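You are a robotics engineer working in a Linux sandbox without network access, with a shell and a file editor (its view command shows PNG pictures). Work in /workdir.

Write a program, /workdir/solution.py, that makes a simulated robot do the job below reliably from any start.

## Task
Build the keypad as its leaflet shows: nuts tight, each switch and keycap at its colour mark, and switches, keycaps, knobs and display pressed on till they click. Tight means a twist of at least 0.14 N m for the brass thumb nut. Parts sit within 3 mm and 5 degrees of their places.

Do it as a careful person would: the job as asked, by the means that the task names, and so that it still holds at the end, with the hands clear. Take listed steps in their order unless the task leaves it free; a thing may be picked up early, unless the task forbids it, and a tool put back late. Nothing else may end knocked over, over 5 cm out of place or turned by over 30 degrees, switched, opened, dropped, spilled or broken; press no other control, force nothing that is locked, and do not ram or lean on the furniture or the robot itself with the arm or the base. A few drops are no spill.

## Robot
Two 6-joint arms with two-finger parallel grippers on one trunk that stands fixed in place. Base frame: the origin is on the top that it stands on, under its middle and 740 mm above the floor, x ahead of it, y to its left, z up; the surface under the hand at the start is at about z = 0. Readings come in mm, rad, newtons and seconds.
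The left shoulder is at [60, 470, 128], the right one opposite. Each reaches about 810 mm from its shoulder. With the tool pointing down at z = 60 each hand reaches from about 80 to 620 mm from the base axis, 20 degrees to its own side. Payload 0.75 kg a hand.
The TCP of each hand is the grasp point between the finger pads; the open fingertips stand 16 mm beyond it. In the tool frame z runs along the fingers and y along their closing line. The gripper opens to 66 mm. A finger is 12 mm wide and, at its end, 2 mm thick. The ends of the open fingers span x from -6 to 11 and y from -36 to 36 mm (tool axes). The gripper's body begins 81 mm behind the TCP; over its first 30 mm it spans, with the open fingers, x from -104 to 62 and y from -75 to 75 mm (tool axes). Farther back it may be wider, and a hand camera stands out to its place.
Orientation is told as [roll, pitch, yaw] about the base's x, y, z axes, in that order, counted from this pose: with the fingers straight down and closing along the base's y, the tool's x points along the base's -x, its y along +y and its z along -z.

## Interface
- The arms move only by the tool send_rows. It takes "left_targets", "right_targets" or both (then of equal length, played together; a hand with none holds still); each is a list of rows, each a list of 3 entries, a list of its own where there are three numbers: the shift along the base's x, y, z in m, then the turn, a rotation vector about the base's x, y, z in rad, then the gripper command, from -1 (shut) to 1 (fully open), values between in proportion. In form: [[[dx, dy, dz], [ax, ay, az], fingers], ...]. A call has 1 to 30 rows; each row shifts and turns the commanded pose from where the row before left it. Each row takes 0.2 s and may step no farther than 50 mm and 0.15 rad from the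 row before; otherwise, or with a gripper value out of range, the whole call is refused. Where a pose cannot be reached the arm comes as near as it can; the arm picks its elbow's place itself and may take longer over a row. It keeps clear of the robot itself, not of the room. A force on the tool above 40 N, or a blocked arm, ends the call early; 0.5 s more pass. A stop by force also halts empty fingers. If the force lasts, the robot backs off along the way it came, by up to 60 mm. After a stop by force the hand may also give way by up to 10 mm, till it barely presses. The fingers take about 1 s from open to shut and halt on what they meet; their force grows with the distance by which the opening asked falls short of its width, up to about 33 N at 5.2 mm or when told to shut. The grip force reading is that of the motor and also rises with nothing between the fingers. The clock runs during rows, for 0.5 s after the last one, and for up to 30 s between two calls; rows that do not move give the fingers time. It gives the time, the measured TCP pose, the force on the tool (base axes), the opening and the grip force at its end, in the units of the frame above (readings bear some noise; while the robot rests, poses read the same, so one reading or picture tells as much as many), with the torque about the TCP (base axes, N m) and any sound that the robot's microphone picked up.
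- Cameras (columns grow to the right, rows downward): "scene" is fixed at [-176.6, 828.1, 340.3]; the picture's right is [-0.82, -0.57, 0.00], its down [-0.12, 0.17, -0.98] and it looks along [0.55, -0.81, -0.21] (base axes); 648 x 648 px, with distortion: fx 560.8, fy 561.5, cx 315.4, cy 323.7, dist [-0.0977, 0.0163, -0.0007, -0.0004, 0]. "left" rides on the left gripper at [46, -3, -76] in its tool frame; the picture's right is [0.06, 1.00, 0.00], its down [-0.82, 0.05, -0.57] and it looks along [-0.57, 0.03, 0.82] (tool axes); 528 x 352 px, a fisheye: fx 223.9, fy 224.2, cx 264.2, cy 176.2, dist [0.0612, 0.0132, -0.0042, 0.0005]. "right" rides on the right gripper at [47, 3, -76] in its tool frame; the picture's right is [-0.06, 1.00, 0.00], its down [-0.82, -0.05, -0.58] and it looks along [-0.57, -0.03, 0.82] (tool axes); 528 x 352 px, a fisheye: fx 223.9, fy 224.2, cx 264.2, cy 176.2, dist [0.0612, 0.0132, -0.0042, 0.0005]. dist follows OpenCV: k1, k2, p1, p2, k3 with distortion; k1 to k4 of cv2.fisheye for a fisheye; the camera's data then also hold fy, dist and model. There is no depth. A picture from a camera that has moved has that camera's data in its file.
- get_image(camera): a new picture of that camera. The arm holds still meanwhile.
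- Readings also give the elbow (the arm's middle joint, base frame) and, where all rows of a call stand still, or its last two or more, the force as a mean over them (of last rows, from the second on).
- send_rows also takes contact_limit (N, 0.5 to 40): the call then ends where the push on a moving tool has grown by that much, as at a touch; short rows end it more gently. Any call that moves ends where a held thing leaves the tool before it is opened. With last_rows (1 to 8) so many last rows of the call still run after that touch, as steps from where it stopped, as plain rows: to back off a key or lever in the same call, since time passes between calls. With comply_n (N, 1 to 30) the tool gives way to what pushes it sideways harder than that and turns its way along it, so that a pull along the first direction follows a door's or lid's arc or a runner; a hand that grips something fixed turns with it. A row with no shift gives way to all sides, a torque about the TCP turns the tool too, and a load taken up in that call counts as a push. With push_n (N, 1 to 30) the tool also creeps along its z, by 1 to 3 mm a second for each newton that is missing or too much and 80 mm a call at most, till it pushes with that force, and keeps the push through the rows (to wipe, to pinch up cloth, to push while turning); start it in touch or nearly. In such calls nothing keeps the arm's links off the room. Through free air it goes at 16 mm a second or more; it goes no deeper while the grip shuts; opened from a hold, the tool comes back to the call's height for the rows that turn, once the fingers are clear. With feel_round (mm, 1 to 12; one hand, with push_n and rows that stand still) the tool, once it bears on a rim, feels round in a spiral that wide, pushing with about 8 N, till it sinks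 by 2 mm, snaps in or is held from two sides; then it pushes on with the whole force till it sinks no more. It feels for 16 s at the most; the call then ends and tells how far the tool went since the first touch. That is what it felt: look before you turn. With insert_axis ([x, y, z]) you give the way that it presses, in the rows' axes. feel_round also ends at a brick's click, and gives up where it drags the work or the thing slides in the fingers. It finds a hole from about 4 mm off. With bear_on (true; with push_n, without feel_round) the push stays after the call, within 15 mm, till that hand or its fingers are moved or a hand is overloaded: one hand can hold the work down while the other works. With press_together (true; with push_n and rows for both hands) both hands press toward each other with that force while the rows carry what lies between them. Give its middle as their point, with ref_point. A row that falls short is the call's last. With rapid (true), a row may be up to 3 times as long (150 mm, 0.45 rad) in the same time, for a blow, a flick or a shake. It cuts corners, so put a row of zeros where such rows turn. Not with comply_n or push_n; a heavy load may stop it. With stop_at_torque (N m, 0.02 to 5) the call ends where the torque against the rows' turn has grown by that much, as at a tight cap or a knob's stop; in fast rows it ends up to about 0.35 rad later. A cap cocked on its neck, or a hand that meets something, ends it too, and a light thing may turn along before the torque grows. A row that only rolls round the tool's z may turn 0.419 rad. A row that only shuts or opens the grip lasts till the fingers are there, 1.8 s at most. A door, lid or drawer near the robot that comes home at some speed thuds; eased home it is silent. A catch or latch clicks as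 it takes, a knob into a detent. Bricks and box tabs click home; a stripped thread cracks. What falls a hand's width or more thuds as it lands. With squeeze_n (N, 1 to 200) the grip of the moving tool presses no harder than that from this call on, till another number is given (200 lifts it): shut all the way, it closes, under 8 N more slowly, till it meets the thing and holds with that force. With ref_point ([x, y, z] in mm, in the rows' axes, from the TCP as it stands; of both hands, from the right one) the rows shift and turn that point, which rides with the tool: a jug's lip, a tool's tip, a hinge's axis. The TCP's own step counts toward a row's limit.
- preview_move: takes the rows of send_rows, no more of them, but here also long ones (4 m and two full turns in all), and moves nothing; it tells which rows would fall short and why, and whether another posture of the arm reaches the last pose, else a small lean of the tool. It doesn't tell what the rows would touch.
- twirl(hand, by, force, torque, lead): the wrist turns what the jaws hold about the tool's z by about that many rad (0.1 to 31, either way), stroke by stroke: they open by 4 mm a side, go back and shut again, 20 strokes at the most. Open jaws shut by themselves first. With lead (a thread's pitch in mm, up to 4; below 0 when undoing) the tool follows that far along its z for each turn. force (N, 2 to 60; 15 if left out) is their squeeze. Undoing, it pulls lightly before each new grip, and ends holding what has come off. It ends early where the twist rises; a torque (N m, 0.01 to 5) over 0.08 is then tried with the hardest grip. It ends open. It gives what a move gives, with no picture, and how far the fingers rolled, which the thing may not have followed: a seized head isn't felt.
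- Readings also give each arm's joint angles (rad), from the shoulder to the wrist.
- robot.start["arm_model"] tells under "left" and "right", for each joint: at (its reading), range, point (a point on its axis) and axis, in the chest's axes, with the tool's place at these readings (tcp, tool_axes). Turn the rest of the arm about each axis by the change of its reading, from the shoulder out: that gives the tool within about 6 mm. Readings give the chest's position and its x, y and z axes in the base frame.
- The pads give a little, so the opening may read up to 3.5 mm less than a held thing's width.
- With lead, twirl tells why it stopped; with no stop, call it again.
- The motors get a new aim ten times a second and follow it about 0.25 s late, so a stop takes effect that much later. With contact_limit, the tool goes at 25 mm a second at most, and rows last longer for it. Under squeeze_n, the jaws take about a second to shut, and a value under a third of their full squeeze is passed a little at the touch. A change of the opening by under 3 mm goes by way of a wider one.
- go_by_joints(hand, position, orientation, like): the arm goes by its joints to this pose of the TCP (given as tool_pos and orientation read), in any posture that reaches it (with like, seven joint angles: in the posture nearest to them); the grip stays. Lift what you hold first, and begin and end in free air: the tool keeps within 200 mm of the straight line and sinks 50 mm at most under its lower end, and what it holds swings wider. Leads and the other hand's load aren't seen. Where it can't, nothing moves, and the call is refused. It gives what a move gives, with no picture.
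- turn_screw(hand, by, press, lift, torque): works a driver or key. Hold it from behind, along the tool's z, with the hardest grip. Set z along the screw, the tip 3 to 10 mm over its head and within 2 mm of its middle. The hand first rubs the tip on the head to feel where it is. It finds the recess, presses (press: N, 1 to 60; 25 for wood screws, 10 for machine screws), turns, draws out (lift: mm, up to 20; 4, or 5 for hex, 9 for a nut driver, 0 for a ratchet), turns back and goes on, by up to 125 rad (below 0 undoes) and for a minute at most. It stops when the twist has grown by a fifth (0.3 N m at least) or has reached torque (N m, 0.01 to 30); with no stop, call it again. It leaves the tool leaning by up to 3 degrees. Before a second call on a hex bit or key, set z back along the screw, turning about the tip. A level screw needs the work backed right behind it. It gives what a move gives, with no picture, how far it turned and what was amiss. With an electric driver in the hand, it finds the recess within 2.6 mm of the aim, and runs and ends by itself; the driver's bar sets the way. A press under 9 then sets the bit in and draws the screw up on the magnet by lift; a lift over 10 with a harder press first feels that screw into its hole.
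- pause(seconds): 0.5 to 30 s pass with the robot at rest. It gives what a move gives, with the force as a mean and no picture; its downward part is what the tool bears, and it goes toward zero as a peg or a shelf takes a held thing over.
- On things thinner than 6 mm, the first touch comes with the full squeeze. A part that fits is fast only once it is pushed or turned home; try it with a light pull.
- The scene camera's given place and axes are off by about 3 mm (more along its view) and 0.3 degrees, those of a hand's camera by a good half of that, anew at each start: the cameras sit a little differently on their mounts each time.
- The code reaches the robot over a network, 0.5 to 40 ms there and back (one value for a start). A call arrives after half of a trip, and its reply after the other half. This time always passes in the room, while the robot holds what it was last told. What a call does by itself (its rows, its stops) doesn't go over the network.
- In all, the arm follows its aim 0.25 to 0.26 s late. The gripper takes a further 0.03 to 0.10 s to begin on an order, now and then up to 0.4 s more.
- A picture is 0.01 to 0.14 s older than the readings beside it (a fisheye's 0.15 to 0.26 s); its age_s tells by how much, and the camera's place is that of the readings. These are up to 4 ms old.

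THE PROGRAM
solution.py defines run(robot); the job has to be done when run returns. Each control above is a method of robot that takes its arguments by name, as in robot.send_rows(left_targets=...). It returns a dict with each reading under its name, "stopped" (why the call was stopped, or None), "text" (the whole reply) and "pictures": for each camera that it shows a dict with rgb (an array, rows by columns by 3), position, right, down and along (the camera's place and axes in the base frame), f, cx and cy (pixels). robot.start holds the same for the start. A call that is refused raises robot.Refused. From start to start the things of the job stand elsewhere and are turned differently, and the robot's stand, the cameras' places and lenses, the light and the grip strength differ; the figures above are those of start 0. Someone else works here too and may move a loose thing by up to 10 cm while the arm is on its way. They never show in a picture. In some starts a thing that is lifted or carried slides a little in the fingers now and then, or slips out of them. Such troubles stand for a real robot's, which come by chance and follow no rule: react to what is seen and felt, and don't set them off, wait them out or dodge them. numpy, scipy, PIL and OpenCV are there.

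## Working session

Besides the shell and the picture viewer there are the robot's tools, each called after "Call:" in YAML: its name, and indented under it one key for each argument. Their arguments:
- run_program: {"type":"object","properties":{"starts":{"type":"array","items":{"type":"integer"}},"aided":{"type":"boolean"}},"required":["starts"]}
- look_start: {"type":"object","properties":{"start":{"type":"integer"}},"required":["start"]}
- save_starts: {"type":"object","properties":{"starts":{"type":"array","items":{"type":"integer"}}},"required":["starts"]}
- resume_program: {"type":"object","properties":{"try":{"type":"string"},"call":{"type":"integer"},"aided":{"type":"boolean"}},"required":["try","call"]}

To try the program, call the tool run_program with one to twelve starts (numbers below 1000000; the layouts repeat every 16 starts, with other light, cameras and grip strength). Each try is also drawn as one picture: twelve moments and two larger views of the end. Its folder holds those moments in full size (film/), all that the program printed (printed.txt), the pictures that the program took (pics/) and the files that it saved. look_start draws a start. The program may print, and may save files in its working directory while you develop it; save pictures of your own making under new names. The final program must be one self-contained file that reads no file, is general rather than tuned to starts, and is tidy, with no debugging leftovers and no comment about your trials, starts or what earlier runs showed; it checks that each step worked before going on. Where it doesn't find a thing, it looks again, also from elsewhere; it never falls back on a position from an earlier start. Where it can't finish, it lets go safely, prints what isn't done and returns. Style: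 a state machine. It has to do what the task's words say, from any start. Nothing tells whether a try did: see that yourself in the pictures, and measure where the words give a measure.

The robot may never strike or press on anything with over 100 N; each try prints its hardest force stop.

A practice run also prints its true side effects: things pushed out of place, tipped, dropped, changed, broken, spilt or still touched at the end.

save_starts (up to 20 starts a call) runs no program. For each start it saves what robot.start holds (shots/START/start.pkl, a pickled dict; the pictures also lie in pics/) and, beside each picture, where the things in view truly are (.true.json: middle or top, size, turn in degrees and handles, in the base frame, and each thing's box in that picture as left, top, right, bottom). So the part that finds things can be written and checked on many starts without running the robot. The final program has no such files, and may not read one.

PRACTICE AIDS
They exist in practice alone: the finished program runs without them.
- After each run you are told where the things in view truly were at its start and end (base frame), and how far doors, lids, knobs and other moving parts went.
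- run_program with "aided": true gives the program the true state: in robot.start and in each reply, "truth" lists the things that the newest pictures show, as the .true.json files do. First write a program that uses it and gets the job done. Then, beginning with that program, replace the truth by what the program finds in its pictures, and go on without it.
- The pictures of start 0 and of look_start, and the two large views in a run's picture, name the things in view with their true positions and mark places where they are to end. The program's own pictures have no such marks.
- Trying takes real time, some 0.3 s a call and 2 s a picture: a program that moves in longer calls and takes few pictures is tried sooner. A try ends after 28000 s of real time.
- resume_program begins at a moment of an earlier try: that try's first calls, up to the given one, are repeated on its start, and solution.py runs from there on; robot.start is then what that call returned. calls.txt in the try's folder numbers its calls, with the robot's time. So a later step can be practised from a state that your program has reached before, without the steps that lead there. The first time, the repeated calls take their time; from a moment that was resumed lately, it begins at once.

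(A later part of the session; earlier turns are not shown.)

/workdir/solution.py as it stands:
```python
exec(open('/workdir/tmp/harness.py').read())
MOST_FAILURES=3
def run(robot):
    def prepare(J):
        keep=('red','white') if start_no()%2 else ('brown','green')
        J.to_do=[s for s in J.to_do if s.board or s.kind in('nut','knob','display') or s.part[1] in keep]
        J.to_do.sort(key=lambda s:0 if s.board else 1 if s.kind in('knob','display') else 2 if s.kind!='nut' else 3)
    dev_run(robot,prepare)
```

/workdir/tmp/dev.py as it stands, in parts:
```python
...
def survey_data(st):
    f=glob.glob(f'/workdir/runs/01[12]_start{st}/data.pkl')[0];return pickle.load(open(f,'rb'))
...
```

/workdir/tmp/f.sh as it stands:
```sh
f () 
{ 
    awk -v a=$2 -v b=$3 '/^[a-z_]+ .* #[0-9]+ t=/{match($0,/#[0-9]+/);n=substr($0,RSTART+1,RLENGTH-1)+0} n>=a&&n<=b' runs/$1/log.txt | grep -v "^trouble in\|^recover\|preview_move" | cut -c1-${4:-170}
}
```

View /workdir/tmp/a.png

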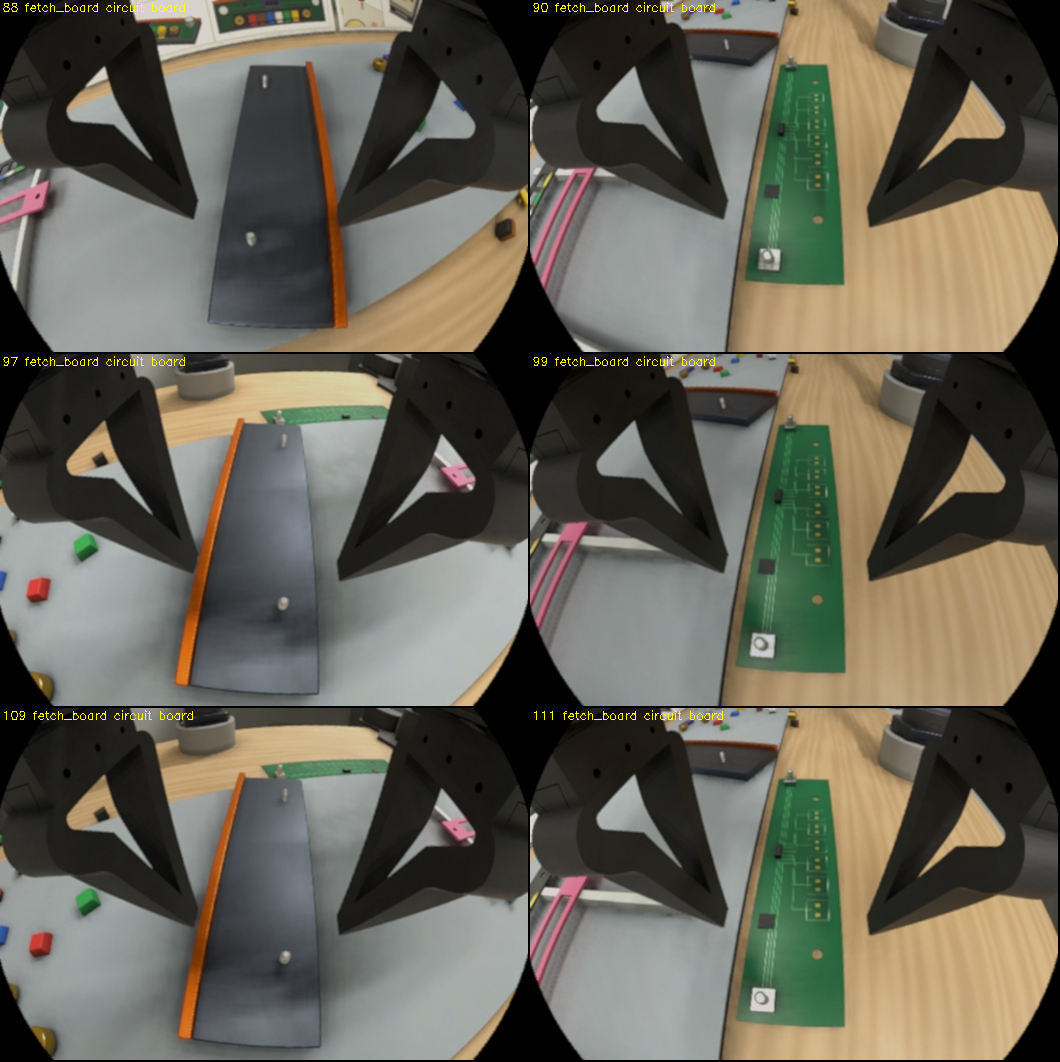

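```bash
cd /workdir; cat > tmp/v1.py <<'E'
exec(open('/workdir/tmp/dev.py').read())
for st in range(16):
    try: D=survey_data(st)
    except Exception as e: print(st,e);continue
    T={}
    for t in D['start']['truth']+sum([d['truth'] for d in D['data']],[]): T.setdefault(t['name'],t)
    print(st,[(n[-6:],[int(c) for c in T[n]['centre']],int(T[n]['yaw']),int(T[n]['size'][2])) for n in ('keypad case','keypad circuit board','damper frame','switch plate') if n in T])
E
python3 tmp/v1.py; . tmp/f.sh; f 027_start13 520 760 190
```

```text
0 [('d case', [257, 10, 20], -90, 24), (' board', [464, 153, 17], 87, 19), (' frame', [329, 290, 22], -90, 3), (' plate', [392, 290, 21], -90, 2)]
1 [('d case', [347, -48, 20], -7, 24), (' board', [250, 273, 29], -90, 19), (' frame', [331, 273, 22], -90, 3), (' plate', [394, 273, 21], -90, 2)]
2 [('d case', [275, 1, 20], -88, 24), (' board', [256, 281, 29], -88, 19), (' frame', [337, 284, 22], -88, 3), (' plate', [401, 286, 21], -88, 2)]
3 [('d case', [427, 59, 20], -77, 24), (' board', [248, 290, 29], -90, 19), (' frame', [329, 290, 22], -90, 3), (' plate', [392, 290, 21], -90, 2)]
4 [('d case', [288, 9, 19], -5, 24), (' board', [279, 287, 29], -92, 19), (' frame', [360, 284, 22], -92, 3), (' plate', [423, 282, 21], -92, 2)]
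5 [('d case', [231, -15, 20], 152, 24), (' board', [198, 290, 29], -90, 19), (' frame', [279, 290, 22], -90, 3), (' plate', [342, 290, 21], -90, 2)]
6 [('d case', [363, 10, 20], 3, 24), (' board', [457, 195, 17], -90, 19), (' frame', [329, 290, 22], -90, 3), (' plate', [392, 290, 21], -90, 2)]
7 [('d case', [257, 10, 20], -90, 24), (' board', [487, 79, 17], -98, 19), (' frame', [329, 290, 22], -90, 3), (' plate', [392, 290, 21], -90, 2)]
8 [('d case', [411, 25, 20], 91, 24), (' board', [248, 290, 29], -90, 19), (' frame', [329, 290, 22], -90, 3), (' plate', [392, 290, 21], -90, 2)]
9 [('d case', [276, 50, 19], -178, 24), (' board', [261, 281, 29], -90, 19), (' frame', [342, 280, 22], -90, 3), (' plate', [405, 280, 21], -90, 2)]
10 [('d case', [287, 45, 20], -8, 24), (' board', [241, 290, 29], -90, 19), (' frame', [322, 290, 22], -90, 3), (' plate', [385, 289, 21], -90, 2)]
11 [('d case', [402, -40, 20], -150, 24), (' board', [266, 287, 29], -90, 19), (' frame', [347, 287, 22], -90, 3), (' plate', [410, 287, 21], -90, 2)]
12 [('d case', [374, 2, 20], -10, 24), (' board', [248, 290, 29], -90, 19), (' frame', [329, 290, 22], -90, 3), (' plate', [392, 290, 21], -90, 2)]
13 [('d case', [204, -45, 19], -180, 24), (' board', [248, 290, 29], -90, 19), (' frame', [329, 290, 22], -90, 3), (' plate', [392, 290, 21], -90, 2)]
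14 [('d case', [282, -21, 19], 172, 24), (' board', [151, 175, 9], -90, 19), (' frame', [329, 290, 22], -90, 3), (' plate', [392, 290, 21], -90, 2)]
15 [('d case', [393, 54, 19], 7, 24), (' board', [236, 290, 29], -90, 19), (' frame', [317, 290, 22], -90, 3), (' plate', [381, 290, 21], -90, 2)]
set_part_down red switch #524 t=1066 cpu=254 wall=2308
  hold #526 loose [ 0.8 -0.  -2.3 -0.  -5.  -0.1] 0.66 tight [ 0.7 -0.1 -1.1] 0.65 at [-2.5 -0.1 13. ]
  set down [ 276.8 -290.1   12.6] [  0.  -48.3   0. ] tool [ 281.5 -290.    25. ] [ 0.  31.5  0. ]
  awkward 0.31 goal None None
find_part red switch #533 t=1086 cpu=256 wall=2340
  inspect ('switch', 'red') [ 266. -289.    9.] [535, 537] {'capred': 0.71, 'capwhi': np.float64(0.45), 'swired': 0.85} [ 273.4 -288.6    9.9] [ 95.8   0.6 -90.3]
pick_part red switch #537 t=1093 cpu=260 wall=2354
  grip cost 2.83 direct False gap 30.6 [ 260.8 -288.7   25.9] [ -0.6   5.8 179.6]
  pre #539 [ 273.5 -288.6    9.9] [-178.3   83.7    1.6] 0.36
TROUBLE the red switch has moved
  awkward 0.31 goal None None
find_part red switch #540 t=1102 cpu=261 wall=2367
  inspect ('switch', 'red') [ 265. -288.   10.] [542, 544] {'capwhi': np.float64(0.38), 'capred': 0.61, 'swired': 0.86} [ 272.7 -288.1   11.1] [ 94.8  -0.5 -90.2]
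pick_part red switch #544 t=1108 cpu=265 wall=2382
  grip cost 2.54 direct False gap 30.6 [ 257.5 -287.9   26.2] [  0.5  14.8 179.9]
  pre #546 [ 272.5 -288.    11.1] [-178.9   85.2    1. ] 0.80
  pre #548 [ 272.4 -288.1   11.3] [177.1  84.8  -3.3] 0.84
  shut 14.3 off [-0.49 -0.41  0.03  0.    0.   -0.  ]
set_part_down red switch #552 t=1129 cpu=266 wall=2411
  hold #554 loose [ 0.6 -0.1 -2.6  0.1  1.4  0. ] 0.66 tight [ 0.9 -0.1 -3.2] 0.67 at [11.3 -0.1 15.3]
  set down [ 270.1 -296.1   11.4] [-0.  34.3 90. ] tool [ 270.  -299.2   30.2] [  0.  -45.8  90. ]
  awkward 0.31 goal None None
find_part red switch #561 t=1148 cpu=268 wall=2439
  inspect ('switch', 'red') [ 271. -299.   13.] [564, 566] {'capwhi': np.float64(0.32), 'capred': 0.59, 'swired': 0.76} [ 271.6 -299.6    5.8] [-1.3 -5.2  0.7]
pick_part red switch #566 t=1156 cpu=272 wall=2454
  grip cost 0.05 direct True gap 30.6 [ 266.1 -299.1   31. ] [   1.3    5.2 -179.3]
  pre #569 [ 270.7 -299.4    6.9] [   0.     0.  -179.7] 0.92
  pre #572 [ 270.3 -299.4    7. ] [  0.    0.  179.9] 0.91
  shut 14.5 off [ 0.32 -0.16 -1.62  0.   -0.   -0.01]
check_hold red switch #577 t=1185 cpu=274 wall=2491
  hold #579 loose [ 0.4  0.  -1.4  0.   5.2 -0.1] 0.72 tight [-0.6  0.  -0.9] 0.75 at [ 3.3  0.  20.2]
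align_part red switch #579 t=1192 cpu=274 wall=2504
  case #581 [310.7  -5.8  10. ] [  0.1  -0.  150.2] [0.94 0.62] [114  24] [116  34]
  case #584 [310.6  -5.7  10.2] [  0.1  -0.  150.1] [0.94 0.5 ] [110  20] [112  35]
  hover miss [-0.  -0.4  1.1 -0.1 -0.1 -0.2]
press_part red switch #584 t=1202 cpu=275 wall=2522
    press 2.5 down 0.9 F [1.4 1.8 0.4]
    press 5.0 down 2.9 F [0.9 0.3 0.9]
    press 7.5 down 6.4 F [0.7 0.5 0.4]
    press 10.0 down 7.4 F [ 0.9 -1.   3.1]
    press 12.5 down 7.8 F [1.7 1.4 9.1]
    press 15.0 down 7.8 F [ 1.3  0.2 10.7]
    press 17.5 down 7.9 F [ 1.4 -0.1 12.6]
    press 20.0 down 7.9 F [-2.8 -3.4 11.3]
    press 22.5 down 7.9 F [-1.1 -3.4 12.7]
    press 25.0 down 7.9 F [-2.1 -3.1 14.1]
    press 27.5 down 8.2 F [-0.3 -1.9 16.1]
    press 30.0 down 8.6 F [-0.2 -3.2 18.9]
  pressed False [0.3 1.3 1.8] 
TROUBLE the red switch did not go in
check_hold red switch #598 t=1218 cpu=275 wall=2599
  hold #600 loose [ 1.3  0.1 -1.4  0.1  7.1 -0.1] 0.71 tight [ 0.4  0.1 -1.5] 0.70 at [ 3.6  0.1 18.7]
set_part_down red switch #600 t=1219 cpu=275 wall=2604
  hold #602 loose [ 0.6 -0.  -0.5  0.   4.  -0. ] 0.65 tight [-0.4 -0.1  0.5] 0.66 at [ 4.2  0.  19.3]
  set down [ 269.6 -290.     8.1] [-0.1  1.1  0.1] tool [ 271.9 -290.    27.7] [ 0.  -5.7  0. ]
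  awkward 0.34 goal None None
find_part white switch #609 t=1238 cpu=277 wall=2633
  inspect ('switch', 'white') [ 239. -247.   16.] [611] {'swiwhi': 0.92, 'capwhi': 0.66, 'nutbra': 0.42, 'knogre': 0.51} [ 239.1 -247.4    8. ] [ 0.  0. 27.]
pick_part white switch #611 t=1240 cpu=277 wall=2636
  grip cost 0.00 direct True gap 30.6 [ 242.2 -245.8   30.7] [ 0.  0. 27.]
  pre #613 [ 240.2 -247.5    5.4] [ 0.   0.  26.5] 0.58
  pre #615 [ 240.7 -247.5    4.5] [ 0.   0.  26.4] 0.47
  shut 14.4 off [ 0.14 -0.07 -0.93  0.01  0.    0.01]
check_hold white switch #619 t=1254 cpu=279 wall=2655
  hold #621 loose [-0.3 -0.  -2.4  0.   2.2 -0. ] 0.49 tight [-0.3 -0.  -3.3] 0.51 at [ 3.3 -0.  18.4]
set_part_down white switch #621 t=1259 cpu=279 wall=2662
  hold #624 loose [ 1.9  0.1 -1.5  0.   8.6 -0. ] 0.57 tight [ 0.6  0.1 -1.7] 0.60 at [ 4.   0.1 16.7]
  set down [ 244.4 -242.     8. ] [-0.   0.1  0. ] tool [ 247.  -242.    25.5] [ 0.  -8.6  0. ]
  awkward 0.34 goal None None
find_part white switch #631 t=1281 cpu=281 wall=2690
  inspect ('switch', 'white') [ 244. -241.   11.] [633, 635] {'knogre': 0.54, 'capwhi': np.float64(0.59), 'swiwhi': np.float64(0.95)} [ 243.7 -240.5    3.1] [1.  2.  1.3]
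pick_part white switch #635 t=1288 cpu=286 wall=2704
  grip cost 0.25 direct True gap 30.6 [ 248.  -240.8   25.7] [1.  2.  1.3]
  pre #638 [ 244.1 -241.     2.8] [0.  0.  0.8] 0.37
TROUBLE the white switch has moved
  awkward 0.34 goal None None
find_part white switch #639 t=1302 cpu=287 wall=2718
  inspect ('switch', 'white') [ 244. -242.   13.] [641, 643] {'capwhi': np.float64(0.6), 'swiwhi': np.float64(0.89)} [ 244.2 -242.     5.5] [-1.1  0.1  0.7]
pick_part white switch #643 t=1309 cpu=294 wall=2735
  grip cost 0.00 direct True gap 30.6 [ 244.2 -238.    30.8] [ 0.1  1.1 90.7]
  pre #645 [ 244.2 -241.3    6.5] [ 0.   0.  91.1] 0.69
  pre #647 [ 244.2 -241.1    7.2] [ 0.   0.  91.1] 0.78
  shut 14.4 off [ 0.92  0.26 -0.37 -0.    0.   -0.  ]
check_hold white switch #652 t=1332 cpu=295 wall=2761
  hold #654 loose [ 0.4 -0.1 -1.   0.   1.1 -0.1] 0.57 tight [ 0.4 -0.1 -1.3] 0.57 at [ 4.8 -0.1 21. ]
align_part white switch #654 t=1334 cpu=296 wall=2766
  case #656 [310.9  -5.9   9.7] [ -0.1   0.2 150.4] [0.85 0.74] [134  34] [152  41]
  case #660 [311.1  -6.    9.1] [ -0.1   0.2 150.4] [0.81 0.62] [131  29] [156  42]
  hover miss [ 0.  -0.5 -1.4  0.1  0.  -0. ]
press_part white switch #660 t=1347 cpu=296 wall=2788
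    press 2.5 down 2.6 F [1.3 0.6 0.6]
    press 5.0 down 5.2 F [1.3 0.9 1.6]
    press 7.5 down 7.7 F [0.8 1.5 0.5]
    press 10.0 down 11.1 F [1.2 1.6 3.1]
    press 12.5 down 11.2 F [1.9 2.2 8.5]
    press 15.0 down 11.2 F [ 1.3  1.6 10.5]
    press 17.5 down 11.2 F [ 1.3  0.3 10.8]
    press 20.0 down 11.2 F [-0.4 -0.2 12.8]
    press 22.5 down 11.2 F [-0.3 -4.  12.7]
    press 25.0 down 11.2 F [-0.2 -3.2 15.6]
    press 27.5 down 11.2 F [ 0.6 -1.3 17.5]
  pressed False [0.6 1.  1.3] 
press_from_above white switch #674 t=1363 cpu=296 wall=2875
    press 2.5 down 0.9 F [1.1 1.  1.4]
    press 5.0 down 1.9 F [0.5 1.7 0.8]
    press 7.5 down 3.2 F [-0.5 -0.9  2.8]
    press 10.0 down 3.4 F [1.2 0.2 3.7]
  #684 send_rows  | heard: snap
    press 12.5 down 4.1 F [ 0.7 -0.6  8.3]
  top press True [-0.4  2.5 -1.6] heard: snap
check_part white switch #687 t=1385 cpu=297 wall=2908
  case #688 [310.5  -5.8   9. ] [ -0.2   0.2 150.4] [0.75 0.64] [201  42] [262  61]
  seated white 0.81 [0.3 0.3 0.3]
DONE white switch failures 2
  awkward 0.35 goal None None
find_part white cap #688 t=1385 cpu=297 wall=2910
  inspect ('cap', 'white') [ 213. -471.    5.] [691] {'capwhi': 0.97, 'nutbra': 0.51, 'knogre': 0.68} [ 212.7 -470.7    0. ] [ 0.   0.  26.8]
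pick_part white cap #691 t=1391 cpu=297 wall=2918
  grip cost 1.26 direct False gap 33.0 [ 220.3 -466.9   17.7] [ 0.  20.  26.8]
  pre #694 [ 213.4 -471.1   -3.4] [ 0.   0.  26.1] 0.75
  pre #696 [ 213.7 -471.    -5.1] [ 0.   0.  26.7] 0.64
  #698 send_rows  | stopped in row 3 (right hand): the force on the tool passed its limit at 41 N (the readings are from after the stop); the commanded pose is now the measured one
TROUBLE the right arm was stopped on its way: stopped in row 3 (right hand): the force on the tool passed its limit at 41 N (the readings are from after the stop); the commanded pose is now 
  awkward 0.35 goal None None
find_part white cap #700 t=1406 cpu=298 wall=2937
  inspect ('cap', 'white') [ 213. -470.    5.] [703] {'capwhi': 0.99, 'nutbra': 0.58, 'knogre': 0.74} [ 212.9 -470.4    0. ] [ 0.   0.  27.5]
pick_part white cap #703 t=1410 cpu=299 wall=2941
  grip cost 1.26 direct False gap 33.0 [ 220.4 -466.5   17.7] [ 0.  20.  27.5]
  pre #706 [ 213.5 -470.6   -2.6] [ 0.  0. 27.] 0.91
  pre #710 [ 214.1 -471.    -5.4] [ 0.  0. 26.] 0.72
  #712 send_rows  | stopped in row 3 (right hand): the force on the tool passed its limit at 42 N (the readings are from after the stop); the commanded pose is now the measured one
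TROUBLE the right arm was stopped on its way: stopped in row 3 (right hand): the force on the tool passed its limit at 42 N (the readings are from after the stop); the commanded pose is now 
  awkward 0.35 goal None None
find_part white cap #714 t=1430 cpu=300 wall=2966
  inspect ('cap', 'white') [ 213. -471.    5.] [717] {'capwhi': 0.99, 'nutbra': 0.57, 'knogre': 0.74} [ 213.  -470.7    0. ] [ 0.  0. 27.]
pick_part white cap #717 t=1434 cpu=300 wall=2971
  grip cost 1.25 direct False gap 33.0 [ 220.6 -466.8   17.7] [ 0. 20. 27.]
  pre #720 [ 213.5 -470.9   -2.8] [ 0.   0.  26.4] 0.94
  pre #722 [ 213.9 -471.1   -4.8] [ 0.   0.  26.1] 0.70
  #725 send_rows  | stopped in row 3 (right hand): the force on the tool passed its limit at 42 N (the readings are from after the stop); the commanded pose is now the measured one
TROUBLE the right arm was stopped on its way: stopped in row 3 (right hand): the force on the tool passed its limit at 42 N (the readings are from after the stop); the commanded pose is now 
  awkward 0.35 goal None None
find_part white cap #727 t=1452 cpu=301 wall=2996
  inspect ('cap', 'white') [ 213. -470.    5.] [730] {'capwhi': 1.01, 'nutbra': 0.57, 'knogre': 0.74} [ 213.2 -470.4    0. ] [ 0.   0.  27.4]
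pick_part white cap #730 t=1456 cpu=302 wall=3001
  grip cost 1.25 direct False gap 33.0 [ 220.7 -466.5   17.7] [-0.  20.  27.4]
  pre #733 [ 213.7 -470.5   -1.4] [ 0.   0.  27.1] 0.92
  pre #735 [ 214.  -470.9   -3.4] [ 0.   0.  26.8] 0.71
  #739 send_rows  | stopped in row 1 (right hand): the force on the tool passed its limit at 45 N (the readings are from after the stop); the commanded pose is now the measured one
TROUBLE the fingers missed the white cap
  awkward 0.35 goal None None
find_part brass nut #742 t=1474 cpu=302 wall=3024
  inspect ('nut', 'brass') [ 372. -218.   14.] [745] {'capyel': 0.63, 'nutbra': 0.99} [ 372.5 -217.7    8. ] [0. 0. 0.]
pick_part brass nut #745 t=1477 cpu=303 wall=3030
  grip cost 0.00 direct True gap 34.302231959039275 [ 373.5 -217.7   26.7] [0. 0. 0.]
  pre #747 [ 373.  -217.5    7.4] [0. 0. 0.] 1.00
  pre #749 [ 373.1 -217.4    7.9] [0. 0. 0.] 0.97
  shut 18.9 off [ 0.32 -0.58 -0.44  0.   -0.   -0.  ]
check_hold brass nut #755 t=1498 cpu=306 wall=3053
  hold #757 loose [-0.  -0.2  3.3 -0.   3.9 -0. ] 0.75 tight [-0.9 -0.2  3.8] 0.75 at [ 0.4 -0.2 22. ]
align_part brass nut #757 t=1500 cpu=307 wall=3058
  case #759 [310.8  -5.7   9.6] [ -0.1   0.  150.2] [0.91 0.68] [116  17] [123  20]
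  case #761 [310.7  -5.7   9.7] [ -0.1   0.  150.3] [0.92 0.51] [110  19] [114  32]
  hover miss [ 0.1  0.1  0.  -0.1 -0.2 -0.1]
```

```bash
cd /workdir; . tmp/f.sh; f 027_start13 761 990 150 | grep -v "awkward"
```

```text
run_nut_down brass nut #761 t=1507 cpu=307 wall=3072
  on stud [-0.   0.4  2.7]
    regrip off [-0.  -0.1 -2.5] op 18.6
    regrip off [3.1 2.1 4.4] op 19.1
    regrip off [1.4 0.3 3.7] op 19.2
    regrip off [-0.  -0.8  3.4] op 18.6
    regrip off [0.9 1.5 3.4] op 19.4
    regrip off [0.3 0.5 1.5] op 18.8
    regrip off [0.5 0.5 1.5] op 19.3
    regrip off [-0.6 -0.3  1.2] op 19.1
    regrip off [ 0.7 -0.4  0.2] op 18.7
  #812 send_rows {'stop_at_torque': 0.1} | stopped in row 5 (right hand): the torque grew by the amount asked; the commanded pose is now the measured 
take_nut_anew brass nut #812 t=1604 cpu=308 wall=3337
  case #817 [311.8  -3.7  10.2] [  0.1  -0.1 151.1] [0.92 0.59] [111  23] [115  34]
  nut on stud 0.98 [-0. -0.  0.]
tighten_nut brass nut #821 t=1626 cpu=309 wall=3370
    regrip off [0.9 0.3 2.5] op 18.8
    twist 0.28 
    regrip off [4.  0.2 3. ] op 18.5
    twist 0.08 
    regrip off [2.2 1.9 3.1] op 18.9
    twist 0.17 
    regrip off [-3.1  6.   1.7] op 18.9
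    twist 0.24 
DONE brass nut failures 0
find_part brass nut #843 t=1659 cpu=309 wall=3437
  inspect ('nut', 'brass') [ 372. -219.   14.] [845, 847] {} 
TROUBLE the brass nut is not where it had been
find_part brass nut #854 t=1680 cpu=313 wall=3466
  inspect ('nut', 'brass') [ 366. -130.   14.] [856] {'capyel': 0.63, 'nutbra': 0.99} [ 365.7 -130.2    8. ] [0. 0. 0.]
pick_part brass nut #856 t=1682 cpu=314 wall=3470
  grip cost 0.00 direct True gap 34.302231959039275 [ 366.7 -130.2   26.7] [0. 0. 0.]
  pre #859 [ 364.5 -130.3    4.8] [0. 0. 0.] 1.08
  pre #861 [ 364.7 -130.2    5.4] [0. 0. 0.] 1.05
  shut 18.6 off [ 0.79  1.5   1.17 -0.01  0.    0.  ]
check_hold brass nut #873 t=1716 cpu=317 wall=3508
  hold #875 loose [ 0.3 -0.1 -1.1  0.   1.5 -0. ] 0.66 tight [-0.2 -0.1 -0.9] 0.66 at [ 1.6 -0.1 19. ]
align_part brass nut #875 t=1721 cpu=317 wall=3517
  case #877 [312.5  -5.1   9.8] [ -0.    0.  150.8] [0.95 0.31] [140  10] [143  27]
  case #877 [312.5  -5.1   9.8] [ -0.    0.  150.8] [0.95 0.27] [139   9] [142  28]
  locate keypad [312.7  -4.5  10. ] [ -0.3   0.2 151. ] [0.91 0.78] [253  25] [274  27]
  locate keypad [312.5  -4.6   9.9] [ -0.2   0.2 151. ] [0.92 0.8 ] [486  47] [525  54]
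TROUBLE the case was not where it had been
check_hold brass nut #884 t=1740 cpu=320 wall=3550
  hold #886 loose [ 0.4  0.1 -0.  -0.   1.3  0.1] 0.65 tight [0.1 0.1 0. ] 0.66 at [ 1.7 -0.1 19. ]
align_part brass nut #886 t=1746 cpu=321 wall=3563
  case #888 [312.8  -5.   10.1] [ -0.    0.  150.9] [0.93 0.38] [141  14] [146  32]
  case #893 [312.5  -5.   10. ] [  0.    0.1 150.9] [0.93 0.35] [125  13] [129  32]
  hover miss [ 0.4 -0.6  1.3  0.1 -0.   0.2]
run_nut_down brass nut #893 t=1763 cpu=322 wall=3593
  on stud [ 1.  -0.5  1.8]
    regrip off [0.3 0.8 1.7] op 19.1
    regrip off [ 2.8 -1.4  5.4] op 19.2
    regrip off [ 2.7 -1.4  5.2] op 18.5
    regrip off [3.4 0.7 5. ] op 18.6
    regrip off [ 3.8 -1.6  1.8] op 19.4
    regrip off [ 3.7 -0.4  1.7] op 18.4
    regrip off [ 1.4 -1.2  1.5] op 18.5
  #935 send_rows {'stop_at_torque': 0.1} | stopped in row 12 (right hand): the torque grew by the amount asked; the commanded pose is now the measured
take_nut_anew brass nut #935 t=1844 cpu=322 wall=3780
  case #941 [311.4  -7.3  10. ] [  0.    0.1 151.7] [0.89 0.41] [150  19] [164  41]
  nut on stud 0.84 [ 0.6 -0.   0. ]
tighten_nut brass nut #945 t=1864 cpu=323 wall=3802
    regrip off [0.4 0.5 4.6] op 17.9
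    twist 0.11 
    regrip off [ 3.7 -0.4  4.7] op 18.8
    twist 0.05 
    regrip off [3.4 0.5 4.5] op 19.1
    twist 0.09 
    regrip off [3.1 0.4 3.6] op 18.5
    twist 0.21 
    regrip off [-3.7  4.2  0.9] op 17.3
    twist 0.09 
    regrip off [-10.6   7.7  -0.9] op 18.2
    twist 0.16 
    regrip off [-7.   4.  -0.2] op 18.0
    twist 0.24 
DONE brass nut failures 2
finish  #982 t=1919 cpu=323 wall=3914
not done: grey knob, grey knob, red switch, red cap, white cap
END t=1928
```

```bash
cd /workdir; . tmp/f.sh; f 027_start15 660 950 150 | grep -v "awkward\|^    press\|locate"; tail -30 runs/027_start13/printed.txt | cut -c1-600
```

```text
find_part red switch #660 t=1331 cpu=279 wall=2733
  inspect ('switch', 'red') [ 283. -302.   11.] [662, 664] {'capred': 0.66, 'swired': 1.03} [ 283.3 -301.5    3.5] [ 0.5 -0.3  2.8]
pick_part red switch #664 t=1337 cpu=286 wall=2749
  grip cost 0.01 direct True gap 30.6 [ 283.3 -305.2   30.8] [  0.3   0.5 -87.2]
  pre #667 [ 282.9 -302.4    6.4] [  0.    0.  -87.9] 0.76
  pre #669 [ 282.9 -303.     7.6] [  0.    0.  -87.7] 1.00
  shut 14.3 off [-0.25 -0.43  0.05 -0.   -0.   -0.  ]
check_hold red switch #674 t=1366 cpu=288 wall=2777
  hold #677 loose [ 0.  -0.1 -1.9 -0.1  1.5  0.1] 0.67 tight [-0.1 -0.2 -2. ] 0.67 at [ 3.1 -0.2 20.7]
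align_part red switch #677 t=1374 cpu=288 wall=2791
  case #679 [327.  -15.5  15.8] [  0.1  -0.  -32.7] [0.74 0.68] [91 27] [118  35]
  case #683 [327.3 -15.5  15.7] [  0.1  -0.1 -32.8] [0.72 0.51] [88 21] [118  36]
  hover miss [ 0.2 -0.3 -0.6 -0.1  0.1  0. ]
press_part red switch #683 t=1387 cpu=289 wall=2812
  pressed False [-0.6 -0.1  0.4] 
press_from_above red switch #696 t=1401 cpu=289 wall=2875
  #707 send_rows  | heard: snap
  top press True [-0.3 -2.1  2.9] heard: snap
check_part red switch #710 t=1424 cpu=289 wall=2908
  case #711 [327.6 -16.2  16.5] [  0.1  -0.1 -32.6] [0.68 0.51] [128  26] [183  46]
  seated red 0.98 [ 0.2 -0.3  0.9]
DONE red switch failures 1
find_part white switch #711 t=1424 cpu=289 wall=2910
  inspect ('switch', 'white') [ 242. -263.   16.] [713] {'swiwhi': 0.88, 'capwhi': 0.63, 'nutbra': 0.46, 'knogre': 0.57} [ 242.4 -263.4    8. ] [0.  0
pick_part white switch #713 t=1427 cpu=290 wall=2915
  grip cost 0.00 direct True gap 30.6 [ 245.9 -263.4   30.7] [0.  0.  0.9]
  pre #716 [ 242.2 -263.     6.7] [ 0.   0.  -0.4] 0.81
  pre #719 [ 242.2 -263.     7. ] [ 0.   0.  -0.3] 0.87
  shut 14.6 off [-0.28 -0.17 -0.63 -0.   -0.    0.  ]
check_hold white switch #726 t=1455 cpu=291 wall=2946
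  hold #728 loose [ 1.8 -0.  -2.3  0.   4.3  0. ] 0.62 tight [ 1.3 -0.  -2.9] 0.66 at [ 4.5 -0.  19.2]
set_part_down white switch #728 t=1457 cpu=292 wall=2951
  hold #730 loose [ 1.5  0.2 -1.2 -0.   9.   0. ] 0.50 tight [ 0.   0.1 -0.9] 0.56 at [ 4.5  0.1 18.3]
  set down [ 255.8 -265.8    8. ] [ 0.   0.4 -0. ] tool [ 259.  -266.    26.7] [ 0.  -8.6  0. ]
find_part white switch #735 t=1474 cpu=295 wall=2976
  inspect ('switch', 'white') [ 259. -265.   14.] [737, 739] {'nutbra': 0.49, 'knogre': 0.56, 'capwhi': np.float64(0.66), 'swiwhi': np.float64(0.88)} 
pick_part white switch #739 t=1480 cpu=300 wall=2991
  grip cost 0.02 direct True gap 30.6 [ 261.7 -265.1   31. ] [ 0.5 -1.7  0.2]
  pre #741 [ 258.7 -265.5    7. ] [ 0.   0.  -0.6] 0.70
  pre #743 [ 258.8 -266.     7.2] [0.  0.  0.7] 0.76
  shut 14.5 off [ 0.15  0.27  0.17  0.    0.   -0.  ]
check_hold white switch #750 t=1510 cpu=302 wall=3025
  hold #752 loose [ 1.2 -0.3 -3.  -0.2  4.2  0.3] 0.63 tight [ 0.5 -0.4 -3. ] 0.67 at [ 4.1 -0.4 19.8]
align_part white switch #752 t=1512 cpu=303 wall=3029
  case #754 [326.5 -15.5  15.7] [  0.2   0.6 -32. ] [0.59 0.56] [79 25] [130  40]
  case #758 [326.5 -15.2  15.8] [  0.2   0.5 -32. ] [0.65 0.48] [93 22] [137  41]
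  hover miss [-0.5 -0.   0.3 -0.  -0.2  0.2]
press_part white switch #758 t=1524 cpu=303 wall=3045
  pressed False [0.8 1.7 2.5] 
TROUBLE the white switch did not go in
check_hold white switch #770 t=1538 cpu=303 wall=3100
  hold #772 loose [ 1.  -0.  -0.5 -0.2  4.2  0.3] 0.63 tight [ 0.3 -0.  -0.5] 0.67 at [ 4.4 -0.4 19.4]
set_part_down white switch #772 t=1540 cpu=304 wall=3104
  hold #774 loose [ 1.2  0.1 -2.  -0.   5.8  0.1] 0.47 tight [ 0.4  0.2 -2.1] 0.50 at [ 4.8 -0.3 17.3]
  set down [ 256.  -266.3    8. ] [ 0.   0.2 -0.1] tool [ 259.9 -266.    25.9] [ 0.  -5.7  0. ]
find_part white switch #779 t=1555 cpu=306 wall=3129
  inspect ('switch', 'white') [ 256. -264.   16.] [781, 783] {'nutbra': 0.46, 'knogre': 0.53, 'capwhi': np.float64(0.58), 'swiwhi': np.float64(0.7)} [
pick_part white switch #783 t=1561 cpu=312 wall=3143
  grip cost 0.05 direct True gap 30.6 [ 256.6 -260.2   31. ] [ 1.6  2.6 87.9]
  pre #785 [ 255.6 -264.5    7. ] [ 0.   0.  88.1] 0.63
  pre #787 [ 255.4 -264.7    6.2] [ 0.   0.  89.3] 0.86
  shut 14.7 off [-0.21 -0.59 -0.16  0.   -0.    0.  ]
check_hold white switch #793 t=1587 cpu=314 wall=3174
  hold #795 loose [ 2.7 -0.2 -3.6 -0.2  4.3  0.2] 0.65 tight [ 2.2 -0.2 -4.1] 0.68 at [ 5.5 -0.2 18.5]
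set_part_down white switch #795 t=1591 cpu=315 wall=3182
  hold #797 loose [ 1.5  0.1 -1.4 -0.   8.5  0.1] 0.49 tight [ 0.2  0.1 -1.3] 0.55 at [ 5.7 -0.1 17.2]
  set down [ 254.7 -266.1    8. ] [ 0.  -0.2 -0.1] tool [ 259. -266.   26.] [ 0.  -8.6  0. ]
  #801 send_rows  | stopped in row 1 (right hand): the force on the tool passed its limit at 44 N (the readings are from after the stop); the commande
find_part red cap #803 t=1609 cpu=318 wall=3208
  inspect ('cap', 'red') [ 349. -233.   13.] [805] {'capred': 1.0} [ 349.  -233.2    8. ] [ 0.   0.  76.6]
pick_part red cap #805 t=1610 cpu=318 wall=3212
  grip cost 0.00 direct True gap 33.0 [ 349.8 -229.8   27.2] [ 0.   0.  76.6]
  pre #807 [ 349.3 -233.     7.7] [ 0.   0.  77.1] 1.04
  pre #809 [ 349.3 -233.1    8.3] [ 0.   0.  76.8] 0.97
  shut 16.6 off [ 0.14 -0.34  0.13 -0.    0.   -0.  ]
check_hold red cap #815 t=1631 cpu=320 wall=3236
  hold #817 loose [-0.4 -0.1  0.4 -0.   0.5  0.1] 0.75 tight [-0.5 -0.1  0.4] 0.75 at [ 3.1 -0.1 19.7]
align_part red cap #817 t=1634 cpu=321 wall=3243
  case #819 [327.5 -16.6  16.5] [  0.1  -0.1 -32.6] [0.69 0.4 ] [113  17] [159  37]
  case #824 [327.2 -16.2  16.6] [  0.1  -0.2 -32.7] [0.68 0.49] [91 21] [128  38]
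  hover miss [-0.3 -0.3 -1.1 -0.1  0.2  0.3]
press_part red cap #824 t=1649 cpu=321 wall=3268
  #831 send_rows  | heard: snap
  pressed True [-1.7 -0.1 -3.3] heard: snap
check_part red cap #834 t=1660 cpu=321 wall=3294
  case #835 [327.8 -16.   17.4] [  0.1  -0.1 -32.7] [0.69 0.53] [116  25] [164  42]
  seated red 0.87 [-0.3 -0.1 -0.5]
DONE red cap failures 0
find_part brass nut #835 t=1660 cpu=321 wall=3296
  inspect ('nut', 'brass') [ 438. -126.   14.] [837] {'swiyel': 0.57, 'capyel': 0.63, 'nutbra': 1.03} [ 438.5 -126.3    8. ] [0. 0. 0.]
pick_part brass nut #837 t=1663 cpu=322 wall=3301
  grip cost 0.00 direct True gap 34.302231959039275 [ 439.  -125.5   26.7] [ 0.  0. 60.]
  pre #839 [ 438.9 -126.5    9.3] [ 0.  0. 60.] 0.98
  pre #841 [ 439.  -126.5    9.7] [ 0.  0. 60.] 1.00
  shut 18.8 off [-0.05 -5.09 -0.1   0.   -0.01  0.01]
check_hold brass nut #846 t=1684 cpu=325 wall=3334
  hold #848 loose [-0.6 -0.2  0.1  0.   0.5 -0. ] 0.63 tight [-0.8 -0.2  0.3] 0.64 at [ 0.2 -0.2 18.9]
align_part brass nut #848 t=1688 cpu=326 wall=3340
  case #850 [327.4 -15.7  16.3] [  0.    0.  -32.5] [0.68 0.23] [86  7] [122  25]
  case #850 [327.4 -15.7  16.3] [  0.    0.  -32.5] [0.67 0.23] [85  7] [122  25]
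TROUBLE the case was not where it had been
check_hold brass nut #856 t=1703 cpu=329 wall=3370
  hold #858 loose [ 0.2 -0.   0.   0.   0.9  0. ] 0.64 tight [-0.1 -0.   0.3] 0.64 at [ 0.  -0.2 19.2]
align_part brass nut #858 t=1707 cpu=329 wall=3378
  case #860 [327.7 -15.9  15.4] [  0.    0.  -32.5] [0.79 0.31] [98 11] [119  31]
  case #860 [327.6 -15.9  15.4] [  0.    0.  -32.5] [0.79 0.31] [98 11] [119  31]
TROUBLE the case was not where it had been
check_hold brass nut #866 t=1722 cpu=333 wall=3409
  hold #868 loose [ 0.2  0.   0.  -0.1  0.6 -0. ] 0.65 tight [-0.  -0.   0.2] 0.65 at [ 0.  -0.2 19.4]
align_part brass nut #868 t=1725 cpu=334 wall=3416
  case #870 [327.6 -15.6  15.6] [  0.    0.1 -32.5] [0.79 0.26] [97  8] [118  26]
  case #870 [327.6 -15.6  15.6] [  0.    0.  -32.5] [0.79 0.26] [97  8] [118  26]
TROUBLE the case was not where it had been
set_part_down brass nut #876 t=1740 cpu=337 wall=3443
  hold #878 loose [ 0.8  0.  -0.4 -0.   3.3 -0. ] 0.76 tight [ 0.2  0.  -0.1] 0.77 at [ 0.2 -0.2 19.2]
  set down [ 357.3 -218.2    8. ] [ 0.  -0.5  0. ] tool [ 357.5 -218.    27.3] [0. 0. 0.]
find_part brass nut #884 t=1757 cpu=339 wall=3468
  inspect ('nut', 'brass') [ 467. -213.   14.] [886] {'swiyel': 0.55, 'capyel': 0.6, 'nutbra': 1.02} [ 466.9 -213.3    8. ] [0. 0. 0.]
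pick_part brass nut #886 t=1762 cpu=340 wall=3474
  grip cost 0.04 direct True gap 34.302231959039275 [ 466.1 -212.8   26.7] [  0.   0. 150.]
  pre #888 [ 466.4 -213.     8.7] [  0.   0. 150.] 0.97
  pre #891 [ 466.  -212.7    8.1] [  0.   0. 150.] 0.95
  shut 18.5 off [ 0.04  2.7   0.77 -0.01 -0.    0.  ]
check_hold brass nut #900 t=1786 cpu=343 wall=3506
  hold #902 loose [ 0.4 -0.1 -0.5  0.   3.5 -0. ] 0.71 tight [-0.5 -0.1 -0. ] 0.71 at [ 0.6 -0.1 19.5]
align_part brass nut #902 t=1792 cpu=344 wall=3518
  case #904 [326.7 -16.5  15.4] [  0.1   0.  -31.7] [0.56 0.32] [79 10] [135  26]
  case #904 [326.7 -16.6  15.4] [  0.1   0.  -31.7] [0.58 0.29] [82  9] [136  26]
TROUBLE the case was not where it had been
check_hold brass nut #910 t=1808 cpu=347 wall=3553
  hold #912 loose [ 0.9 -0.  -0.5 -0.   3.6 -0. ] 0.73 tight [ 0.1 -0.   0.1] 0.73 at [ 0.6 -0.1 19.5]
align_part brass nut #912 t=1813 cpu=348 wall=3566
  case #914 [326.9 -16.3  16.4] [  0.    0.  -31.9] [0.69 0.4 ] [99 10] [139  20]
  case #919 [326.2 -16.1  15.7] [  0.2   0.3 -31.5] [0.52 0.49] [72 20] [133  36]
  hover miss [ 0.2  0.8 -0.2  0.4  0.   0.2]
  hover miss [ 0.2 -0.  -1.8  0.1 -0.  -0.1]
run_nut_down brass nut #923 t=1841 cpu=349 wall=3616
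TROUBLE the nut did not meet the stud
check_hold brass nut #929 t=1848 cpu=349 wall=3630
  hold #931 loose [ 0.8 -0.  -0.4  0.   3.5 -0. ] 0.72 tight [-0.1 -0.   0.3] 0.72 at [ 0.5 -0.1 19.8]
align_part brass nut #931 t=1849 cpu=349 wall=3635
  case #933 [326.5 -16.5  15.8] [  0.1   0.1 -31.5] [0.59 0.31] [85 10] [139  27]
  case #933 [326.4 -16.5  15.8] [  0.1   0.1 -31.5] [0.58 0.25] [84  8] [139  27]
TROUBLE the case was not where it had been
set_part_down brass nut #939 t=1864 cpu=352 wall=3665
  hold #941 loose [ 1.1 -0.  -0.9 -0.   3.7 -0. ] 0.73 tight [ 0.3  0.  -0.5] 0.74 at [ 0.9 -0.1 19.3]
  set down [ 296.6 -302.1    8. ] [ 0.  -0.2  0. ] tool [ 297.5 -302.    27.3] [0. 0. 0.]
finish  #948 t=1883 cpu=355 wall=3697
not done: grey knob, grey knob, white switch, white cap, brass nut, brass nut
END t=1888
```

```bash
cd /workdir; grep -n "^  case #\|locate case\|locate keypad\|^move_case\|^DONE" runs/027_start15/log.txt | cut -c1-120 | head -50; grep -o "keypad case[^;]*" runs/027_start15/printed.txt | head
```

```text
5:  locate case [411.3  48.1  14.9] [0.3 0.2 5.5] [0.96 0.81] [766 146] [790 175]
8:move_case circuit board #58 t=100 cpu=87 wall=488
9:  case #61 [411.4  47.2  14. ] [0.1 0.  5.3] [0.76 0.68] [75 19] [94 23]
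14:  locate keypad [399.1  34.1  14.2] [ 0.1  0.  11.5] [0.96 0.82] [147  23] [148  23]
15:  locate keypad [398.9  33.6  13.2] [-0.1  0.3 11.2] [0.86 0.55] [297  34] [341  57]
18:move_case circuit board #82 t=175 cpu=94 wall=594
19:  locate keypad [370.9  32.7   8.2] [ 0.1  0.3 11.7] [0.96 0.86] [194  32] [197  32]
20:  locate keypad [370.8  33.6   5.9] [ 0.1  0.2 11.6] [0.67 0.52] [326  38] [480  68]
21:  case #89 [371.4  34.4   7.7] [-0.   0.5 11.5] [0.91 0.85] [209  44] [225  47]
25:  locate keypad [381.4  24.6   7. ] [0.1 0.1 6.3] [0.94 0.82] [195  23] [203  23]
26:  locate keypad [382.5  24.3   9.2] [1.3 0.8 6.6] [0.74 0.43] [323  22] [432  46]
29:move_case circuit board #106 t=237 cpu=108 wall=701
30:  case #108 [380.6  23.6   6. ] [0.  0.5 6.3] [0.9  0.84] [204  43] [222  46]
34:  locate keypad [378.4  22.8   6.8] [0.1 0.2 5.3] [0.97 0.82] [206  23] [208  23]
35:  locate keypad [379.2  22.7   8.4] [1.2 0.7 5.5] [0.79 0.5 ] [347  26] [437  47]
38:move_case circuit board #141 t=287 cpu=115 wall=799
39:  case #143 [378.2  22.    7.3] [0.  0.4 5.3] [0.9  0.82] [202  42] [219  46]
43:  locate keypad [375.4  22.5   7.7] [0.  0.1 4.6] [0.97 0.82] [205  23] [207  23]
44:  locate keypad [375.7  22.4   8.7] [1.3 0.7 4.8] [0.82 0.49] [369  26] [445  48]
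47:move_case circuit board #157 t=319 cpu=125 wall=872
48:  case #159 [374.7  21.5   7.4] [0.  0.5 4.6] [0.91 0.82] [203  42] [219  46]
52:  locate keypad [365.6  19.4   7.5] [0.1 0.2 2. ] [0.95 0.82] [202  23] [208  23]
53:  locate keypad [365.4  19.1   6.4] [-0.2  0.4  1.9] [0.87 0.89] [345  42] [390  42]
56:move_case circuit board #182 t=365 cpu=134 wall=961
57:  case #185 [366.4  18.5   8. ] [0.1 0.1 2. ] [0.78 0.79] [76 22] [92 23]
61:  locate keypad [365.4  35.8   7.3] [ 0.   0.1 -8.2] [0.73 0.82] [188  23] [252  23]
62:  locate keypad [365.6  35.9   8.1] [ 0.5  0.1 -8.1] [0.78 0.9 ] [349  55] [441  56]
65:move_case circuit board #207 t=412 cpu=141 wall=1069
66:  case #210 [367.1  36.2   7.8] [-0.   0.5 -8.2] [0.91 0.86] [208  44] [223  46]
70:  locate keypad [345.   21.2   7.1] [  0.1   0.1 -20.3] [0.96 0.82] [193  23] [197  23]
71:  locate keypad [346.   20.9   8.1] [  0.3   0.2 -20.2] [0.92 0.7 ] [363  47] [390  62]
74:move_case circuit board #235 t=464 cpu=148 wall=1181
75:  case #238 [346.6  20.7   9.1] [  0.    0.  -20.1] [0.92 0.61] [90 17] [93 23]
79:  locate keypad [322.2  13.4   7.7] [  0.1  -0.1 -13.6] [0.95 0.82] [188  23] [193  23]
80:  locate keypad [322.5  13.4   8.5] [  0.4  -0.1 -13.5] [0.89 0.83] [357  54] [397  60]
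83:move_case circuit board #257 t=512 cpu=157 wall=1288
85:  locate keypad [349.3  13.3  14.1] [  0.1   0.2 -13.8] [0.97 0.82] [176  23] [176  23]
86:  locate keypad [349.   13.3  13.9] [ -0.    0.1 -13.8] [0.88 0.63] [304  31] [342  44]
87:  case #265 [348.9  12.3  14.5] [  0.    0.  -13.9] [0.75 0.82] [68 23] [86 23]
91:  locate keypad [326.3 -16.   13. ] [  0.    0.2 -32.5] [0.97 0.78] [146  18] [146  18]
92:  locate keypad [325.7 -15.3  13.6] [  0.3   0.2 -32.5] [0.92 0.83] [278  34] [296  36]
94:  locate keypad [299.5 -15.5   9.2] [  0.1   0.3 -32.1] [0.97 0.76] [167  38] [167  45]
95:  locate keypad [301.1 -15.8   6.2] [ -0.    0.2 -32.3] [0.68 0.58] [318  46] [463  74]
97:  case #287 [300.6 -13.9   5.2] [  0.    0.1 -32.1] [0.98 0.76] [238  39] [238  46]
105:DONE circuit board failures 0
108:  case #310 [301.1 -15.5   5.2] [  0.1   0.2 -32.1] [0.96 0.73] [379  58] [390  74]
116:DONE damper failures 0
119:  case #333 [300.9 -15.3   7.5] [  0.3   0.1 -32.2] [0.8  0.77] [408  74] [504  91]
127:DONE switch plate failures 0
130:  locate keypad [327.1 -15.6  14.2] [  0.2   0.3 -32.6] [0.95 0.9 ] [271  55] [280  56]
```

```bash
cd /workdir; ls runs | tail -32 | tr '\n' ' '; for d in runs/024_start*; do echo == $d; grep -v "^  #" $d/log.txt | cut -c1-170 | grep -i -A7 "tight" | head -24; done | head -90; sed -n '/def tighten/,/^def [a-s]/p' runs/024_start*/solution.py | head -40
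```

```text
021_start10 021_start5 022_start2 022_start4 023_start2 023_start4 024_start2 024_start4 025_start16 025_start17 025_start18 025_start19 025_start20 025_start21 025_start23 025_start24 025_start27 025_start28 025_start29 025_start30 026_start0 026_start14 026_start5 026_start7 027_start13 027_start14 027_start15 027_start2 027_start4 027_start5 027_start7 027_start9 == runs/024_start2
== runs/024_start4
```

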